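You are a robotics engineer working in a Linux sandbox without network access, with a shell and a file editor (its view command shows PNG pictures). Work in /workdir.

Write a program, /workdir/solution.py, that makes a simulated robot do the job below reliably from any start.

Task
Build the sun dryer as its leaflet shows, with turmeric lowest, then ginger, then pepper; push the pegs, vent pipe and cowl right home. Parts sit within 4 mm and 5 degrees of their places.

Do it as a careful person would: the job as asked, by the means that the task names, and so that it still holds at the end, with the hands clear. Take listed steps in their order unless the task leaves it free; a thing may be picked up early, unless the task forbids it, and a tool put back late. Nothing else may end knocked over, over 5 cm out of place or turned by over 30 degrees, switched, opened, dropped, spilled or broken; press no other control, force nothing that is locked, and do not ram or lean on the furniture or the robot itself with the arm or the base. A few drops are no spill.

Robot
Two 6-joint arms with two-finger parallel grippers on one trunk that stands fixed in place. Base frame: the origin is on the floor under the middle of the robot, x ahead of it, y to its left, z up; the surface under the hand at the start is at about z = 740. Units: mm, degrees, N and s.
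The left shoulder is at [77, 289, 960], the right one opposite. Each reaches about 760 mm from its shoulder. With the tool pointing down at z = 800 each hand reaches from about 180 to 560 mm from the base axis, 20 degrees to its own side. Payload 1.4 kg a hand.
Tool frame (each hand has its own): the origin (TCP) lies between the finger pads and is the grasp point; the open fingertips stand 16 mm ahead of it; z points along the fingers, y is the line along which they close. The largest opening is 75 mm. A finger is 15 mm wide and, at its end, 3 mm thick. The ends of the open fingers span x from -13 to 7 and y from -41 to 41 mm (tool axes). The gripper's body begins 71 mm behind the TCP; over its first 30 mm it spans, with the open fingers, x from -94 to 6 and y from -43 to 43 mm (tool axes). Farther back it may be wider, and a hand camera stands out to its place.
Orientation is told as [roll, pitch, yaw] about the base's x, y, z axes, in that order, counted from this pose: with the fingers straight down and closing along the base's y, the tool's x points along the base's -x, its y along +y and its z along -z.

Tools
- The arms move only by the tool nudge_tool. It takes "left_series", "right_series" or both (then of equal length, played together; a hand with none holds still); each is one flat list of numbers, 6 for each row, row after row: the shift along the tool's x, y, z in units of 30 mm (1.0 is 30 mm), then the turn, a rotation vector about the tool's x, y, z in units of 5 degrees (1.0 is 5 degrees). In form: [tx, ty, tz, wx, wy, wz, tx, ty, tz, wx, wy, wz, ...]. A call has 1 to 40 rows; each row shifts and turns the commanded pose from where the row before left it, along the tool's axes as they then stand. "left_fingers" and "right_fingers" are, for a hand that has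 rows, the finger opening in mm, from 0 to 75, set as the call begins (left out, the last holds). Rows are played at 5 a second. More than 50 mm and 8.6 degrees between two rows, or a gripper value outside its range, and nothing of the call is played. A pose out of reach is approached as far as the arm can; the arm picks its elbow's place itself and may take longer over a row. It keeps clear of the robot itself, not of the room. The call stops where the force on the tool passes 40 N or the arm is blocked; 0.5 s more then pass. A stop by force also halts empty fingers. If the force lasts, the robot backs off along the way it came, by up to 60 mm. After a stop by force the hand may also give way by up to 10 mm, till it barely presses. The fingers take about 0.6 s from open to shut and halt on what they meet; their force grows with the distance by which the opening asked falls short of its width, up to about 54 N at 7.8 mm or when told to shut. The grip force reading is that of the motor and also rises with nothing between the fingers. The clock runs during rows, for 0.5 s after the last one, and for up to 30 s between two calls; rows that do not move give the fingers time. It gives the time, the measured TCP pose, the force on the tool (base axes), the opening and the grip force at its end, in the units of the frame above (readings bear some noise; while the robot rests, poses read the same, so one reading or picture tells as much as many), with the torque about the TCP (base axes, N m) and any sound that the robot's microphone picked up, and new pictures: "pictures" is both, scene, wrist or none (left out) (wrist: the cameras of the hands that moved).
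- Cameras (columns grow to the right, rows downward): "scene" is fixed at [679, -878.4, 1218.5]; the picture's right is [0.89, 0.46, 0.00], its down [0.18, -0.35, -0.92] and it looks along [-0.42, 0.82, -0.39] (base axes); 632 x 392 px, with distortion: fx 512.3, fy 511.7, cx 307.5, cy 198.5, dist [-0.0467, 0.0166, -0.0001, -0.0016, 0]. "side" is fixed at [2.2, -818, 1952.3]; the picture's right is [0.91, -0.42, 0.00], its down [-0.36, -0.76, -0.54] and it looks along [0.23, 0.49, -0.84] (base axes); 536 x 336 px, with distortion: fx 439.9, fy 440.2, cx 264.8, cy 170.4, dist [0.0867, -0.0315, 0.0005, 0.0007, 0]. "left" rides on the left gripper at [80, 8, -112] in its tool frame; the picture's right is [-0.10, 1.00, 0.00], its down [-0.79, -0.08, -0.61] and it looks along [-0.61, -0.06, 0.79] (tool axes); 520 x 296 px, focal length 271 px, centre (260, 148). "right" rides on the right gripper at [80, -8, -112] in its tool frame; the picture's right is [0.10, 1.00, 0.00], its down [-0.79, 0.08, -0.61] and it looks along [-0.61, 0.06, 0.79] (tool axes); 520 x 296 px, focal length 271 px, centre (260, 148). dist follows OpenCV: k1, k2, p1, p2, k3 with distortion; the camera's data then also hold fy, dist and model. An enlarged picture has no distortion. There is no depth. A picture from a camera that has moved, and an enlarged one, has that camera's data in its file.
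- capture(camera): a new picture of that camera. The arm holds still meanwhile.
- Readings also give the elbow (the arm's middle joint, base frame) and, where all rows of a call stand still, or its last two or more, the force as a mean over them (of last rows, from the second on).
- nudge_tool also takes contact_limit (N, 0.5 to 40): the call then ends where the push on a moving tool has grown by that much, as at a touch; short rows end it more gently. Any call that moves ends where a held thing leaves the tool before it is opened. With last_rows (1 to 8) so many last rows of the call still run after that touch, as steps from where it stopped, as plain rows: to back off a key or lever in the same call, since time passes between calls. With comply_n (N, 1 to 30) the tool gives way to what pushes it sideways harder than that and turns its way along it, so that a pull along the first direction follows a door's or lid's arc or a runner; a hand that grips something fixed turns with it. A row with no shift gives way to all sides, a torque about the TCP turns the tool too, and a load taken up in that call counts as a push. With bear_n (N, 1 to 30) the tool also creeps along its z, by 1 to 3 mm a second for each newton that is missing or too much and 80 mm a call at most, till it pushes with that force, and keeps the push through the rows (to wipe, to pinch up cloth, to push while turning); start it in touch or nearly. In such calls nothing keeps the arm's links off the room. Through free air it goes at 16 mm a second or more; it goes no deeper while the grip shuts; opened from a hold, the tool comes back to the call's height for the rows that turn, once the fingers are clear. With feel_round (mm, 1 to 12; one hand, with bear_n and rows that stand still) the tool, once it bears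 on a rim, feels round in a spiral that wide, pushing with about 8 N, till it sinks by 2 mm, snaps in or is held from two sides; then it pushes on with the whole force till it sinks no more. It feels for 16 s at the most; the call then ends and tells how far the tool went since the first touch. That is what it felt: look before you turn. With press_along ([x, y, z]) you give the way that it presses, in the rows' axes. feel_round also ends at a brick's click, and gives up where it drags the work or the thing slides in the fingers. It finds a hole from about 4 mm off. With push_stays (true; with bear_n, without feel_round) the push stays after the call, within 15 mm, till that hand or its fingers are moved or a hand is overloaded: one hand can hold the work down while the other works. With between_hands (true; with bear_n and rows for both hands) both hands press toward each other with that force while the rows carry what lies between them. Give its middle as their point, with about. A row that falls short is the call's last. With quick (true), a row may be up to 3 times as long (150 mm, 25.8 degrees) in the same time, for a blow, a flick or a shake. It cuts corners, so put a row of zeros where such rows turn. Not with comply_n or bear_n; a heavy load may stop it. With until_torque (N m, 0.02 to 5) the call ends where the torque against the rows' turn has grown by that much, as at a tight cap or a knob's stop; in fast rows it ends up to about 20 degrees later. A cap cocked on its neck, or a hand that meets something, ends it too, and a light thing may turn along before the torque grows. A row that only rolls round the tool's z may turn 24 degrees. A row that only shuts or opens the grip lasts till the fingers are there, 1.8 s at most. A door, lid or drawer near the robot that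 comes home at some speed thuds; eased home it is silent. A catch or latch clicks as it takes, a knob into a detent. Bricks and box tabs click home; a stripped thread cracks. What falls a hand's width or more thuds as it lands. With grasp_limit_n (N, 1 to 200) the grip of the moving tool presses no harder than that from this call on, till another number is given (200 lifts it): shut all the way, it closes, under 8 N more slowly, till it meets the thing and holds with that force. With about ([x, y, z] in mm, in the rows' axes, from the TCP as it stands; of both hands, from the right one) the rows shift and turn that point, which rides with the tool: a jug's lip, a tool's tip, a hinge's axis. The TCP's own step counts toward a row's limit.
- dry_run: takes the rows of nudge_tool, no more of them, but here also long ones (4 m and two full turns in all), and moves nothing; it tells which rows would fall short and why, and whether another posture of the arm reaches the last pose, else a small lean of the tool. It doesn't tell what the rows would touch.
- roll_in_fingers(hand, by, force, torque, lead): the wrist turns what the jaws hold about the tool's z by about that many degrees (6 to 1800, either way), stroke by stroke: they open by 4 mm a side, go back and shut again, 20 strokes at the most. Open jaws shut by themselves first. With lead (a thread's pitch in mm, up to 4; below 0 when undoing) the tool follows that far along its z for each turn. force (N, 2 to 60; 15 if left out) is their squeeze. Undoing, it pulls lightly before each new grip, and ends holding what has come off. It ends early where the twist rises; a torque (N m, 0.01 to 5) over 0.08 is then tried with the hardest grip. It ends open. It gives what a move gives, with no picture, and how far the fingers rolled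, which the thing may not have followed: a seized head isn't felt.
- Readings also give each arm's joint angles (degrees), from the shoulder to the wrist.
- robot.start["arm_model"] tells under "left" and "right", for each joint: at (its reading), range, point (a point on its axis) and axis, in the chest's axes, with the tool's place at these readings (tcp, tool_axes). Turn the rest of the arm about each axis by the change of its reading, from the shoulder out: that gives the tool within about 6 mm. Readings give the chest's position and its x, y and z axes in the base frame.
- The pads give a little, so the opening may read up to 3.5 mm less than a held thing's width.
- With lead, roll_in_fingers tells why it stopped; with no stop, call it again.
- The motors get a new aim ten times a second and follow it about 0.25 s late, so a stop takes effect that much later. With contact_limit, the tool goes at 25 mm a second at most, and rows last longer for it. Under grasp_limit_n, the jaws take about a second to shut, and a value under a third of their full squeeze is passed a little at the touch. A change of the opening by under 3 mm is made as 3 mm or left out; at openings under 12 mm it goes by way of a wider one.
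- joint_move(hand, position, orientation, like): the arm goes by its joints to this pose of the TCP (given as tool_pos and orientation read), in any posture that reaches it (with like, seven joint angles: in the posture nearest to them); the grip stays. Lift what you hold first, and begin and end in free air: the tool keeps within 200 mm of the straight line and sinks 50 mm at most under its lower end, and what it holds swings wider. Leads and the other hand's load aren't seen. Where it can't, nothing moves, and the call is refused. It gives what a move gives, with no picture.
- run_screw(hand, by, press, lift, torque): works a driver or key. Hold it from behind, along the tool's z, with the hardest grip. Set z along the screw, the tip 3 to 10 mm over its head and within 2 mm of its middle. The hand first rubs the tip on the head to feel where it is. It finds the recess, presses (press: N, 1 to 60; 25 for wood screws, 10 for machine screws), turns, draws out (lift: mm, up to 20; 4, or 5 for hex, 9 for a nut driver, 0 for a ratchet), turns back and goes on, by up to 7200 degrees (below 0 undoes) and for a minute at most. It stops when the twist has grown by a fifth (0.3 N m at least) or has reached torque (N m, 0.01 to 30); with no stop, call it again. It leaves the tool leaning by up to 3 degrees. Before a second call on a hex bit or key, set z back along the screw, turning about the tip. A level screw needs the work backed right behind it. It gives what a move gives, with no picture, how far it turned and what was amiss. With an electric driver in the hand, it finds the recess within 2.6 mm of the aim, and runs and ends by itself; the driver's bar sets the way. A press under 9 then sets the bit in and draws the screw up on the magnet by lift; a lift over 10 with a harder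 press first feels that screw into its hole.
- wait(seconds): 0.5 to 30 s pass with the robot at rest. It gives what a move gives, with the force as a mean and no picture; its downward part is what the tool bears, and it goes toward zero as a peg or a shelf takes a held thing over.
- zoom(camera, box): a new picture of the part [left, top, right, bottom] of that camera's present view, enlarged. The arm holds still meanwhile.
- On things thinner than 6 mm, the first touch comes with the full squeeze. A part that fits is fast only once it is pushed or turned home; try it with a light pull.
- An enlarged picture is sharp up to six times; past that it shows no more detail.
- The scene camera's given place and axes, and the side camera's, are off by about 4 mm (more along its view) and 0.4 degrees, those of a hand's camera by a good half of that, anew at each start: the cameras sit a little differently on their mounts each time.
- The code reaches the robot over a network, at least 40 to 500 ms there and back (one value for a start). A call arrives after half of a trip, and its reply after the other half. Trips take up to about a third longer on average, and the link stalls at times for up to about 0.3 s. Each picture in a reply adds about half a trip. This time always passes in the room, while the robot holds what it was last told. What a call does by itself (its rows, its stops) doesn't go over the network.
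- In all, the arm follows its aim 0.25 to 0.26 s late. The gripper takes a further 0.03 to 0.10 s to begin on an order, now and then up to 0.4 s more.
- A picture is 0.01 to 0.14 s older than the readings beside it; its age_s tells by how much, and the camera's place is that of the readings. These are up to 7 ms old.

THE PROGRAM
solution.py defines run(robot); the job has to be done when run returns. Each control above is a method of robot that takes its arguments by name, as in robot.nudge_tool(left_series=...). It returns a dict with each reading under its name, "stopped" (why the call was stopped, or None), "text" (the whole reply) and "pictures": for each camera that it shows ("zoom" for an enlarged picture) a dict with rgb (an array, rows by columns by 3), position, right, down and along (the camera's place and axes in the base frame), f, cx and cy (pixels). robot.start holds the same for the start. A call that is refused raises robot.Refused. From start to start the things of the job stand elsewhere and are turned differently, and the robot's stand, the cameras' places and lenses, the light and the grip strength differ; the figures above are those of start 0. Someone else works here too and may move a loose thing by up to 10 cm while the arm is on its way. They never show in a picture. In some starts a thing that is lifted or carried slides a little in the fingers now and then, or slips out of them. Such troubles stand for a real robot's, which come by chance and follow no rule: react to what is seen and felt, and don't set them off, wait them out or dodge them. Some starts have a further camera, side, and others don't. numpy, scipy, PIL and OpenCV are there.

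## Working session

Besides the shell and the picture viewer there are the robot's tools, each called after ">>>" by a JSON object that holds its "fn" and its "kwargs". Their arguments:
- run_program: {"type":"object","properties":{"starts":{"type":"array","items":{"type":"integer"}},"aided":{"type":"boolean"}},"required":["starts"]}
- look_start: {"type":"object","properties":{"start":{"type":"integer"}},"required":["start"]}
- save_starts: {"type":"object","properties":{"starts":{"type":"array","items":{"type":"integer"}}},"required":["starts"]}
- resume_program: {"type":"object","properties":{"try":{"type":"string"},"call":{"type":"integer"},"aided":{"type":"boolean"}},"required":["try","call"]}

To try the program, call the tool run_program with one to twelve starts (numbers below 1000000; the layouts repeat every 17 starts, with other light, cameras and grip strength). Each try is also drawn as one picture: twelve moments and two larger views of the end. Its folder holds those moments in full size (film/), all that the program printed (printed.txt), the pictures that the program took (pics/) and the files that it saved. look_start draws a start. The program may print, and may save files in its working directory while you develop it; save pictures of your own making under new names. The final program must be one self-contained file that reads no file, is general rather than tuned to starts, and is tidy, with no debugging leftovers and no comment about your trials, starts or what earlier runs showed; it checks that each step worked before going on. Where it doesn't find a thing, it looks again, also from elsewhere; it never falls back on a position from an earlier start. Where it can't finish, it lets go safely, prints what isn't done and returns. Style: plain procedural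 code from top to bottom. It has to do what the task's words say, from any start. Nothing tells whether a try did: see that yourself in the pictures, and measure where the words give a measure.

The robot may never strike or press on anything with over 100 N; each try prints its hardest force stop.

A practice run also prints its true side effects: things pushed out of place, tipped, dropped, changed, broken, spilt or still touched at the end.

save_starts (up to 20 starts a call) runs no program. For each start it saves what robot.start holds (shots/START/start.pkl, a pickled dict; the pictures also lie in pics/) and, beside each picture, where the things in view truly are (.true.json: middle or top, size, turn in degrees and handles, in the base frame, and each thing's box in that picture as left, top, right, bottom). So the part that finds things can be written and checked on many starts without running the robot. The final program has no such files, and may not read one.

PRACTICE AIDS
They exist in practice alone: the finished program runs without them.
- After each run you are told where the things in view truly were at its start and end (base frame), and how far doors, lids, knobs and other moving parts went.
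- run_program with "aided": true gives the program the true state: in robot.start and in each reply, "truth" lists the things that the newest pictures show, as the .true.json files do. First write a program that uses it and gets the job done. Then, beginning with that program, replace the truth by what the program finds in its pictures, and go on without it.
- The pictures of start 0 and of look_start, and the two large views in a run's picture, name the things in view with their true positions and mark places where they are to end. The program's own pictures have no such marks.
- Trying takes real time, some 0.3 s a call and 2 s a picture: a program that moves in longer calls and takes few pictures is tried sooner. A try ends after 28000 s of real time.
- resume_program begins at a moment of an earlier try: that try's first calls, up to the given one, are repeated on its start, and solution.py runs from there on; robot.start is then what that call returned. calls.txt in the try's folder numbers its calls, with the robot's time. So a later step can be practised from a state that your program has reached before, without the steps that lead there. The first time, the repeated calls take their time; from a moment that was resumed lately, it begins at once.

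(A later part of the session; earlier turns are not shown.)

```bash
cd /workdir; tail -22 runs/014_start2/log.txt | cut -c1-420 | grep -v "fit \|snap"; echo ======; awk '/checkpoint hover roof/{p=1} p' runs/014_start5/log.txt | cut -c1-210 | grep -v "snap\|fit .*\(leaflet\|holder\|base\|side\|back\|pane\|ginger\|turm\|pepper\)\|zoom\|capture"
```

```text
    truth side 2 in base [293.72  67.59  91.57] est [294.35  66.87  91.77] yaw 83.00 est 83.00 tilt 0 [752.0, 912.0] [26.0, 140.0, 160.0]
  [52] 103s nudge_tool right n9 110.2mm pos[461.0, -281.1, 1075.8] F[-2.7, 0.4, -1.8] gap29.8 g0.0 
  [53] 106s nudge_tool right n10 157.9mm pos[497.1, -272.4, 923.1] F[0.0, 0.1, 1.9] gap29.8 g0.0 
  [54] 106s capture camera=right
  miss 1.34
  [55] 107s nudge_tool right n1 2.0mm pos[499.1, -272.3, 924.7] F[-1.6, -0.3, -0.1] gap29.8 g0.1 
  miss 1.29
  [56] 108s nudge_tool right n1 2.2mm pos[497.6, -273.3, 924.4] F[2.6, 0.1, 0.0] gap29.8 g0.0 
  miss 0.90
  [57] 109s nudge_tool right n4 19.7mm pos[496.6, -275.0, 904.7] F[1.6, 0.2, 0.9] gap29.8 g0.1 contact_limit=12
  miss 2.66
  [58] 110s nudge_tool right n1 4.6mm pos[497.8, -274.2, 905.7] F[-0.1, 0.5, -1.8] gap29.8 g0.0 
  miss 1.13
  before grip [-0.82 -0.01 -0.74  0.08 -0.15  0.13]
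  [59] 111s nudge_tool right n3 0.0mm pos[497.5, -273.3, 906.1] F[2.67, 0.2, -0.48] gap15.8 g59.2 right_fingers=0.0
  [60] 114s nudge_tool right n8 48.1mm pos[495.4, -274.3, 952.1] F[0.1, -0.1, -3.6] gap15.0 g59.2 
  [61] 116s nudge_tool right n9 138.4mm pos[467.4, -144.4, 992.9] F[2.3, 0.7, 0.0] gap15.0 g58.9 
  [62] 119s nudge_tool right n8 114.2mm pos[440.8, -50.3, 947.7] F[1.2, 1.2, 0.9] gap0.0 g45.2  STOPPED stopped in row 8 (right hand): the held thing left the tool; the commanded pose is now the measured one || stopped in row 8 (right hand): the held thing left the tool; the commanded pose is now the measured one
SETBACK the arm was stopped on its way
======
== checkpoint hover roof call 154 cpu 9 wall 302
  [155] 226s nudge_tool right n6 23.2mm pos[444.7, -65.5, 948.6] F[3.3, 1.0, -1.6] gap36.3 g53.7 contact_limit=25
  at (0, 0, 23) [-0.38 -0.54 25.81  0.19 -0.09  0.14]
  [156] 228s nudge_tool right n7 28.2mm pos[445.1, -64.2, 922.1] F[1.3, 2.0, 2.9] gap36.3 g54.4 contact_limit=25
  at (0, 0, -2) [ 0.6  -0.09 -0.69  0.09 -0.18  0.18]
  lead [2.57 0.69 2.72 0.63 0.12 0.39]
  [157] 230s nudge_tool right n2 3.8mm pos[446.6, -65.2, 923.0] F[0.2, -0.8, -1.9] gap36.3 g53.8 
  [158] 231s nudge_tool right n3 0.0mm pos[448.1, -63.5, 923.7] F[1.59, 1.14, -0.44] gap52.5 g0.1 right_fingers=52.0
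  [159] 232s nudge_tool right n3 20.9mm pos[447.5, -63.7, 944.3] F[-0.9, -0.7, -2.3] gap52.5 g0.1 
  [160] 233s nudge_tool right n3 19.1mm pos[448.7, -63.6, 967.8] F[-4.3, -2.4, -2.2] gap52.5 g0.1 
      fit right f271 roof m0.89 n265 w1.5 d1.4mm 0.2deg
      fit scene f2118 roof m0.73 n406 w1.0 d0.5mm 0.0deg
  result roof [0.85 0.6  0.11 0.02 0.03 0.46]
    truth roof in base [ -0.72  -0.63 158.93] est [ -0.86  -0.6  159.13] yaw -2.00 est -1.70 tilt 0 [885.0, 913.0] [230.0, 160.0, 28.0]
== checkpoint peg 1 call 162 cpu 9 wall 318
plan peg 1 right 16.20 [-17.39   0.    11.81   0.   140.01   0.  ]
  [163] 240s nudge_tool right n25 265.5mm pos[222.3, 36.3, 942.9] F[1.0, 0.5, 0.6] gap26.4 g0.2 right_fingers=26.0
  [164] 242s nudge_tool right n10 160.0mm pos[244.1, -50.5, 817.6] F[-1.8, -0.9, 1.1] gap26.4 g0.1 right_fingers=26.0
      fit right f271 cowl m0.96 n14 w0.2 d0.4mm 0.0deg
      fit right f271 peg 2 m0.84 n37 w2.9 d1.0mm 0.5deg
      fit right f271 peg 1 m0.99 n67 w1.9 d0.6mm 0.2deg
      fit right f1396 peg 1 m0.88 n356 w2.4 d1.1mm 0.6deg
    truth peg 1 in base [194.12 -69.48   7.08] est [194.3  -69.85   7.04] yaw 84.00 est 84.20 tilt 0 [740.0, 754.0] [47.0, 14.0, 14.0]
  [167] 244s nudge_tool right n5 56.1mm pos[249.6, -5.5, 786.8] F[-2.3, -2.3, 1.7] gap26.4 g0.1 
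      fit right f271 peg 1 m0.97 n86 w0.9 d1.1mm 0.0deg
  miss 3.56
  [169] 245s nudge_tool right n1 5.9mm pos[245.1, -7.9, 783.4] F[1.0, -0.4, 1.7] gap26.4 g0.0 
  miss 1.81
  [170] 246s nudge_tool right n1 4.1mm pos[246.7, -7.0, 784.3] F[-0.2, 0.0, -1.3] gap26.4 g0.0 
  miss 0.32
  [171] 247s nudge_tool right n4 19.6mm pos[246.2, -9.4, 766.0] F[0.7, 0.0, 2.0] gap26.4 g0.1 contact_limit=12
  miss 2.53
  [172] 248s nudge_tool right n1 4.3mm pos[246.5, -9.2, 765.8] F[-2.4, -3.4, 7.8] gap26.4 g0.0 
  miss 2.34
  [173] 249s nudge_tool right n1 3.0mm pos[245.8, -8.6, 765.9] F[-1.1, -3.1, 5.2] gap26.4 g0.0 
  miss 2.08
  [174] 249s nudge_tool right n1 0.9mm pos[248.4, -6.3, 768.1] F[1.4, 1.1, -1.2] gap26.4 g0.0 
  before grip [ 1.66  1.21 -0.15 -0.29  0.38  0.29]
  [175] 251s nudge_tool right n3 0.0mm pos[249.9, -5.6, 769.0] F[1.0, 0.98, -0.22] gap12.9 g54.0 right_fingers=0.0
  [176] 253s nudge_tool right n9 48.2mm pos[249.7, -6.6, 816.9] F[0.2, 1.5, -2.5] gap12.9 g54.2 
  [177] 257s nudge_tool right n16 126.2mm pos[253.9, -26.8, 940.0] F[-0.7, -1.8, -2.0] gap12.9 g53.8 
  [178] 259s nudge_tool right n9 58.7mm pos[302.1, -56.3, 936.4] F[-1.2, -1.1, 0.2] gap12.9 g53.8 
      fit scene f2644 roof m0.72 n239 w0.8 d0.1mm 0.0deg
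      fit right f1282 roof m0.88 n162 w2.2 d0.7mm 0.1deg
      fit scene f2644 peg 1 m0.88 n140 w6.8 d1.5mm 1.3deg
      fit right f1282 peg 1 m0.73 n251 w3.9 d1.3mm 0.8deg
      fit right f1282 peg 1 m0.76 n242 w16.1 d4.9mm 0.6deg
      fit scene f2644 peg 1 m0.77 n141 w1.5 d3.7mm 0.2deg
  doubt 0.30 [0.88 0.73] in hand [-1.45 -0.02 -0.67 -0.49  0.38 -0.44]
  miss 1.52
  [181] 261s nudge_tool right n1 3.7mm pos[302.8, -53.7, 934.4] F[1.1, -0.2, 0.8] gap12.9 g54.0 
  miss 1.23
  [182] 262s nudge_tool right n1 3.2mm pos[302.3, -55.3, 934.8] F[2.2, 2.8, 0.3] gap12.9 g54.3 
  miss 0.40
      fit scene f2644 roof m0.76 n237 w0.8 d0.1mm 0.0deg
      fit right f1274 roof m0.87 n165 w2.2 d0.7mm 0.1deg
      fit scene f2644 peg 1 m0.87 n139 w0.9 d0.2mm 0.1deg
      fit right f1274 peg 1 m0.68 n252 w2.5 d1.1mm 0.0deg
      fit right f1274 peg 1 m0.68 n252 w2.6 d1.1mm 0.0deg
      fit scene f2644 peg 1 m0.87 n138 w0.9 d0.3mm 0.1deg
  doubt 0.29 [0.68 0.87] in hand [-1.42 -0.   -0.68 -0.47  0.39 -0.46]
    truth peg 1 in base [118.4   -0.12 178.94] est [118.68  -0.56 179.87] yaw -3.00 est -2.10 tilt 0 [912.0, 926.0] [47.0, 14.0, 14.0]
  miss 0.45
== checkpoint hover peg 1 call 184 cpu 11 wall 360
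  [185] 263s nudge_tool right n4 15.6mm pos[302.8, -56.1, 920.8] F[0.0, 0.7, 0.4] gap12.9 g53.8 contact_limit=25
  at (-36, 0, 1) [-36.24  -0.64   1.96   0.21  -0.04   0.01]
  [186] 264s nudge_tool right n2 6.8mm pos[309.8, -56.1, 919.8] F[-1.4, -2.0, -0.3] gap12.9 g54.3 contact_limit=25
  at (-30, 0, 0.7) [-29.82  -0.04   0.78  -0.09   0.19   0.27]
  [187] 265s nudge_tool right n2 6.0mm pos[315.2, -54.9, 919.4] F[-3.4, -1.6, 1.0] gap12.9 g54.1 contact_limit=25
  at (-24, 0, 0.5) [-24.61   1.41   0.4   -0.19  -0.07   0.11]
  [188] 266s nudge_tool right n3 9.2mm pos[324.8, -57.3, 920.1] F[-1.1, -0.4, -1.9] gap12.9 g53.8 contact_limit=25
  at (-16, 0, 0.5) [-15.34  -0.43   0.85  -0.05  -0.15  -0.1 ]
  [189] 267s nudge_tool right n2 7.7mm pos[332.2, -56.9, 919.6] F[-3.2, -3.3, 0.7] gap12.9 g53.8 contact_limit=25
  at (-8, 0, 0.5) [-8.27  0.37  0.22 -0.2  -0.06 -0.15]
  [190] 268s nudge_tool right n2 5.6mm pos[337.4, -58.5, 920.8] F[-2.6, -1.3, -0.3] gap12.9 g54.2 contact_limit=25
  at (-3, 0, 0.5) [-3.38 -0.75  1.02  0.2   0.34  0.13]
  [191] 269s nudge_tool right n1 4.4mm pos[340.5, -58.1, 920.1] F[0.2, 0.6, -0.6] gap12.9 g54.2 contact_limit=25
  at (0, 0, 0.5) [-0.32 -0.2   0.37  0.03  0.07  0.11]
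  [192] 270s nudge_tool right n1 3.0mm pos[343.4, -58.5, 919.8] F[-5.6, -2.7, 2.5] gap12.9 g54.3 contact_limit=25
  at (3, 0, 0.5) [ 2.5  -0.43  0.05 -0.12  0.01  0.17]
  [193] 271s nudge_tool right n1 1.8mm pos[343.0, -58.0, 919.8] F[-2.9, -3.6, 3.2] gap12.9 g54.6 contact_limit=25
  at (2, 0, 0.5) [ 2.97 -1.    0.16 -0.28 -0.1  -0.14]
  lead [ 0.56  2.39  0.62 -0.17 -0.12  0.51]
  [194] 272s nudge_tool right n2 2.5mm pos[342.7, -58.7, 920.6] F[-3.3, -1.8, -1.3] gap12.9 g54.2 
  [195] 273s nudge_tool right n3 0.0mm pos[342.4, -59.8, 920.1] F[0.04, 1.53, 0.15] gap25.7 g0.0 right_fingers=26.0
  [196] 274s nudge_tool right n3 19.2mm pos[343.5, -58.2, 938.7] F[0.7, -0.4, -2.7] gap25.7 g0.1 
  [197] 275s nudge_tool right n3 23.5mm pos[343.0, -58.7, 962.0] F[0.5, 0.7, -1.3] gap25.7 g0.0 
      fit right f1068 roof m0.71 n126 w1.9 d0.5mm 0.2deg
      fit right f1068 peg 1 m0.92 n136 w6.6 d3.1mm 0.5deg
      fit scene f2606 roof m0.71 n333 w0.7 d0.1mm 0.1deg
      fit scene f2606 peg 1 m0.70 n112 w1.4 d1.9mm 0.5deg
  result peg 1 [-0.12  0.76  0.29 -0.03 -0.22  0.18]
    truth peg 1 in base [ 82.38  -0.46 163.94] est [ 82.62  -0.78 164.31] yaw -3.00 est -2.00 tilt 0 [897.0, 911.0] [47.0, 14.0, 14.0]
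== checkpoint peg 2 call 199 cpu 11 wall 386
no plan peg 2
== checkpoint pipe call 199 cpu 11 wall 386
plan pipe left 10.04 [   6.89    0.     45.79   -0.   -130.01   -0.  ]
  [200] 282s nudge_tool right n25 489.6mm pos[316.7, -478.8, 1129.0] F[0.7, 0.2, -1.4] gap25.7 g0.1 
  [201] 288s nudge_tool left n29 541.2mm pos[517.8, 153.9, 806.6] F[-4.1, 0.8, 0.4] gap42.9 g0.0 left_fingers=43.2
      fit left f271 pipe m0.97 n114 w0.7 d0.7mm 0.1deg
      fit left f271 roof m0.78 n21 w0.4 d0.2mm 0.0deg
      fit left f979 pipe m0.93 n252 w1.6 d4.0mm 0.3deg
    truth pipe in base [ -84.01 -177.94   14.22] est [ -84.5  -178.14   14.84] yaw -69.00 est -68.90 tilt 90 [740.0, 769.0] [29.0, 29.0, 54.0]
  [204] 290s nudge_tool left n5 48.9mm pos[531.3, 118.2, 778.8] F[-3.8, 1.4, 2.1] gap42.9 g0.0 
      fit left f271 pipe m0.96 n134 w1.0 d2.2mm 0.1deg
  miss 1.15
  [206] 291s nudge_tool left n4 20.6mm pos[531.8, 116.8, 758.1] F[0.4, 0.2, 1.2] gap42.9 g0.0 contact_limit=12
  miss 1.41
  [207] 292s nudge_tool left n1 2.5mm pos[532.3, 118.4, 758.8] F[-3.6, 0.2, 1.5] gap42.9 g0.0 
  miss 1.19
  before grip [ 0.29  0.85 -0.68  0.14 -0.07 -0.02]
  [208] 293s nudge_tool left n3 0.0mm pos[533.2, 118.5, 759.3] F[-4.02, 0.66, 0.91] gap28.1 g53.8 left_fingers=0.0
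  [209] 296s nudge_tool left n8 50.5mm pos[532.6, 119.3, 807.0] F[1.1, -0.1, -1.6] gap28.1 g53.7 
  [210] 299s nudge_tool left n10 161.5mm pos[477.5, 150.5, 954.5] F[4.5, 1.1, 0.6] gap28.1 g54.0 
  [211] 306s nudge_tool left n32 223.8mm pos[452.6, -69.3, 969.2] F[2.1, -0.9, 0.3] gap28.1 g53.9 
      fit scene f2640 roof m0.78 n323 w0.7 d0.2mm 0.0deg
      fit scene f2640 peg 1 m0.73 n121 w0.8 d0.3mm 0.1deg
      fit left f783 peg 1 m0.99 n38 w4.0 d0.4mm 0.0deg
      fit left f783 roof m0.74 n219 w1.7 d0.7mm 0.4deg
      fit scene f2640 pipe m0.87 n68 w5.3 d1.4mm 0.6deg
      fit left f783 pipe m0.81 n204 w3.7 d1.6mm 1.8deg
  doubt 0.35 [0.87 0.81] in hand [ 1.23  0.03  0.57 -0.29 -1.61 -0.35]
  miss 4.24
  [214] 307s nudge_tool left n1 6.0mm pos[455.5, -63.7, 965.2] F[4.8, -2.3, -0.4] gap28.1 g53.5 
  miss 0.98
      fit scene f2600 roof m0.78 n316 w0.7 d0.1mm 0.0deg
      fit scene f2600 peg 1 m0.71 n125 w0.7 d0.2mm 0.0deg
      fit left f796 peg 1 m0.98 n22 w1.6 d0.1mm 0.0deg
      fit left f796 roof m0.74 n206 w1.3 d0.8mm 0.2deg
      fit scene f2600 pipe m0.88 n63 w0.8 d0.5mm 0.1deg
      fit left f796 pipe m0.80 n200 w1.7 d0.4mm 0.0deg
  doubt 0.30 [0.88 0.8 ] in hand [ 1.27  0.03  0.64 -0.31 -1.64 -0.37]
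    truth pipe in base [ -1.57  -0.46 208.95] est [ -1.03  -0.64 209.35] yaw 74.00 est 72.90 tilt 1 [922.0, 977.0] [29.0, 29.0, 54.0]
  miss 0.84
== checkpoint hover pipe call 216 cpu 13 wall 436
  [217] 308s nudge_tool left n2 10.3mm pos[455.6, -62.4, 959.8] F[0.6, -0.2, 1.3] gap28.1 g53.7 contact_limit=25
  at (0, 0, 16) [ 1.13  0.18 18.38 -0.12  0.22 -0.17]
  [218] 309s nudge_tool left n2 8.4mm pos[454.5, -66.1, 954.3] F[-0.3, 0.0, 0.9] gap28.1 g53.8 contact_limit=25
  at (0, 0, 12) [-0.48 -0.63 12.88  0.27  0.16  0.21]
  [219] 310s nudge_tool left n2 5.0mm pos[452.6, -65.3, 948.5] F[-2.2, 1.8, 0.4] gap28.1 g53.7 contact_limit=25
  at (0, 0, 8) [-0.15  1.29  7.07  0.02  0.04 -0.07]
  [220] 311s nudge_tool left n1 3.0mm pos[454.2, -65.1, 946.9] F[-0.2, 0.1, 0.1] gap28.1 g53.8 contact_limit=25
  at (0, 0, 4) [-0.36  0.37  5.44  0.21  0.05 -0.11]
  [221] 312s nudge_tool left n2 6.5mm pos[454.2, -64.9, 942.2] F[4.3, -0.3, 2.6] gap28.1 g53.7 contact_limit=25
  at (0, 0, 0) [-0.84  0.74  0.8   0.25  0.35 -0.05]
  [222] 313s nudge_tool left n1 4.2mm pos[454.1, -65.0, 941.7] F[0.0, 1.1, 3.3] gap28.1 g54.2 contact_limit=25
  at (0, 0, -3) [-1.14  0.58  0.33 -0.13  0.52 -0.19]
  [223] 314s nudge_tool left n1 3.5mm pos[453.7, -65.7, 941.0] F[4.3, 2.4, 5.9] gap28.1 g54.3 contact_limit=25
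  at (0, 0, -3) [-2.16  0.9  -0.31  0.08  1.03 -0.3 ]
  [224] 314s nudge_tool left n1 1.8mm pos[455.2, -64.9, 941.6] F[-2.8, 1.6, 3.2] gap28.1 g53.4 contact_limit=25
  at (0, 0, -2) [-0.74 -0.21  0.17  0.07  0.24 -0.15]
  lead [-12.52  -2.14   6.96   0.86  -3.23  -0.62]
  [225] 315s nudge_tool left n2 14.5mm pos[454.5, -64.5, 944.9] F[5.1, -0.5, 0.2] gap28.1 g54.1 
  [226] 317s nudge_tool left n3 0.0mm pos[454.2, -64.5, 944.4] F[-0.08, -0.06, 0.17] gap43.2 g0.1 left_fingers=43.2
  [227] 318s nudge_tool left n3 18.0mm pos[456.4, -64.3, 961.2] F[1.4, -0.7, -1.5] gap43.2 g0.1 
  [228] 320s nudge_tool left n4 25.5mm pos[451.9, -64.7, 985.1] F[-0.3, 1.1, -2.2] gap43.2 g0.0 
      fit left f1101 roof m0.62 n171 w2.5 d0.8mm 0.3deg
      fit left f1101 pipe m0.99 n267 w5.9 d3.2mm 0.6deg
      fit scene f2634 roof m0.75 n352 w0.7 d0.9mm 0.1deg
      fit scene f2634 peg 1 m0.76 n126 w0.7 d0.5mm 0.0deg
      fit scene f2634 pipe m0.45 n81 w1.1 d0.7mm 0.1deg
  result pipe [ 0.87 -0.19  4.42 -0.04  0.17 -0.46]
    truth pipe in base [  0.38   0.59 186.94] est [ -0.41  -0.88 189.82] yaw 76.00 est 72.40 tilt 0 [900.0, 954.0] [29.0, 29.0, 54.0]
== checkpoint cowl call 230 cpu 13 wall 462
plan cowl left 6.72 [   4.     -4.     22.66 -140.79   58.32   58.32]
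  [231] 325s nudge_tool left n22 242.4mm pos[465.1, 138.9, 861.5] F[4.3, 0.3, -0.4] gap62.0 g0.1 left_fingers=62.0
  [232] 329s nudge_tool left n14 142.2mm pos[482.6, 263.5, 805.0] F[3.1, 0.1, -1.8] gap62.0 g0.1 left_fingers=62.0
      fit left f271 cowl m0.86 n107 w0.6 d0.8mm 0.1deg
      fit left f271 roof m0.83 n46 w0.3 d0.2mm 0.0deg
      fit left f271 pipe m0.93 n14 w0.5 d0.3mm 0.0deg
      fit left f892 cowl m0.70 n150 w1.4 d1.1mm 0.0deg
    truth cowl in base [ -63.91 -313.26   14.5 ] est [ -63.95 -313.56   15.04] yaw -167.00 est -167.00 tilt 0 [740.0, 769.0] [48.0, 48.0, 29.0]
  [235] 330s nudge_tool left n5 55.7mm pos[520.5, 237.9, 776.1] F[-3.5, 0.2, 0.6] gap62.0 g0.0 
      fit left f271 cowl m0.77 n156 w0.9 d1.4mm 0.1deg
  miss 0.62
  [237] 332s nudge_tool left n4 20.4mm pos[520.3, 240.4, 757.9] F[-0.1, -0.6, 1.4] gap62.0 g0.0 contact_limit=12
  miss 0.83
  before grip [-0.56  0.4   0.43 -0.05 -0.08 -0.  ]
  [238] 333s nudge_tool left n3 0.0mm pos[521.1, 240.9, 757.8] F[-0.47, -0.04, 2.04] gap46.5 g53.7 left_fingers=0.0
  [239] 336s nudge_tool left n8 50.4mm pos[520.9, 242.2, 804.2] F[-1.0, -0.4, -1.6] gap46.5 g53.9 
  [240] 341s nudge_tool left n22 410.3mm pos[450.0, -70.8, 1034.9] F[-1.1, 0.5, -1.7] gap46.5 g54.2 
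  [241] 342s nudge_tool left n5 48.0mm pos[445.8, -65.9, 989.9] F[-2.2, 2.7, -0.3] gap46.5 g54.0 
      fit scene f2596 roof m0.63 n136 w0.7 d0.7mm 0.1deg
      fit scene f2596 peg 1 m0.92 n40 w0.7 d0.4mm 0.0deg
      fit scene f2596 pipe m0.46 n141 w1.0 d0.5mm 0.0deg
      fit left f608 pipe m0.79 n108 w2.9 d2.7mm 0.5deg
      fit left f608 roof m0.21 n32 w1.3 d0.7mm 0.1deg
      fit scene f2596 cowl m0.89 n141 w5.6 d2.4mm 0.4deg
      fit left f608 cowl m0.97 n138 w2.1 d1.1mm 0.1deg
  doubt 0.69 [0.89 0.97] in hand [ 1.01  0.14 -0.69  0.18  0.33 -0.18]
  miss 1.54
  [244] 344s nudge_tool left n1 1.5mm pos[446.7, -66.8, 987.1] F[-2.2, 2.0, -0.9] gap46.5 g53.8 
  miss 0.83
      fit scene f2633 roof m0.63 n138 w0.7 d0.6mm 0.1deg
      fit scene f2633 peg 1 m0.92 n38 w0.7 d0.1mm 0.0deg
      fit scene f2633 pipe m0.64 n126 w0.9 d0.9mm 0.0deg
      fit left f629 pipe m0.74 n94 w1.5 d1.4mm 0.0deg
      fit left f629 roof m0.73 n34 w1.0 d0.4mm 0.1deg
      fit scene f2633 cowl m0.90 n137 w0.8 d0.8mm 0.1deg
      fit left f629 cowl m0.95 n139 w1.4 d0.6mm 0.0deg
  doubt 0.51 [0.9  0.95] in hand [ 0.96  0.17 -0.93  0.2   0.3  -0.2 ]
    truth cowl in base [  0.47  -0.24 240.96] est [ -0.1   -1.14 241.12] yaw 178.00 est 177.90 tilt 0 [966.0, 995.0] [48.0, 48.0, 29.0]
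  miss 0.73
== checkpoint hover cowl call 246 cpu 14 wall 500
  [247] 345s nudge_tool left n3 9.0mm pos[446.3, -68.3, 977.8] F[2.3, -1.8, 1.1] gap46.5 g53.8 contact_limit=25
  at (0, 0, 16) [ 0.25  0.86 15.59 -0.16 -0.02  0.16]
  [248] 346s nudge_tool left n1 4.5mm pos[447.9, -66.6, 973.1] F[1.6, -2.5, 0.7] gap46.5 g54.3 contact_limit=25
  at (0, 0, 12) [ 0.2   0.84 10.93 -0.03  0.13  0.01]
  [249] 347s nudge_tool left n1 3.1mm pos[447.7, -65.8, 969.6] F[2.7, -2.8, 0.3] gap46.5 g53.6 contact_limit=25
  at (0, 0, 8) [ 0.42  0.    7.44 -0.03  0.14  0.01]
  [250] 348s nudge_tool left n1 4.9mm pos[449.5, -65.2, 967.3] F[-3.6, 3.2, -1.0] gap46.5 g54.1 contact_limit=25
  at (0, 0, 4) [-1.35 -0.65  5.17  0.19  0.07  0.01]
  [251] 349s nudge_tool left n2 6.1mm pos[449.0, -68.4, 966.6] F[1.5, -0.5, 5.6] gap46.5 g53.9 contact_limit=25
  at (0, 0, 0) [-2.7   0.89  4.54  0.44  0.65  0.06]
  [252] 350s nudge_tool left n2 7.9mm pos[448.4, -68.9, 965.3] F[0.5, 0.6, 9.0] gap46.5 g53.9 contact_limit=25
  at (0, 0, -3) [-2.24  1.5   3.32  0.72  1.07  0.02]
  [253] 351s nudge_tool left n2 7.0mm pos[448.3, -68.9, 964.3] F[-4.9, 5.8, 9.0] gap46.5 g53.4 contact_limit=25
  at (0, 0, -3) [-1.71  1.63  2.2   0.41  0.41  0.08]
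  [254] 352s nudge_tool left n2 6.3mm pos[449.3, -70.5, 962.7] F[-1.3, 3.3, 12.5] gap46.5 g53.9 contact_limit=25
  at (0, 0, -2) [-3.19  3.05  0.69  0.77  1.02  0.05]
  lead [23.96 -1.68  3.44  1.09  4.8   0.03]
  [255] 352s nudge_tool left n2 24.3mm pos[450.5, -70.6, 966.5] F[1.4, 0.0, 5.1] gap46.5 g54.2 
  [256] 354s nudge_tool left n3 0.0mm pos[450.5, -70.0, 966.9] F[-0.52, 0.53, 0.1] gap62.4 g0.0 left_fingers=62.0
  [257] 355s nudge_tool left n3 22.1mm pos[451.5, -72.5, 984.1] F[1.9, -1.8, -0.9] gap62.4 g0.0 
  [258] 357s nudge_tool left n4 25.3mm pos[450.0, -68.6, 1009.9] F[-0.1, -0.6, -1.1] gap62.4 g0.1 
      fit left f811 pipe m0.36 n30 w3.1 d0.6mm 0.0deg
      fit left f811 roof m0.82 n40 w2.0 d0.9mm 0.1deg
      fit left f811 cowl m0.92 n126 w5.4 d5.8mm 1.8deg
      fit scene f2637 roof m0.70 n209 w0.7 d0.8mm 0.0deg
      fit scene f2637 peg 1 m0.88 n100 w0.7 d0.5mm 0.1deg
      fit scene f2637 pipe m0.65 n62 w0.7 d0.3mm 0.0deg
      fit scene f2637 cowl m0.98 n155 w1.0 d2.2mm 0.1deg
  result cowl [-0.19  0.73  6.3  -0.    0.03  0.26]
    truth cowl in base [  0.4    0.74 219.95] est [ -0.19   0.73 220.2 ] yaw 178.00 est 178.10 tilt 0 [946.0, 975.0] [48.0, 48.0, 29.0]
== checkpoint end call 260 cpu 15 wall 526
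```

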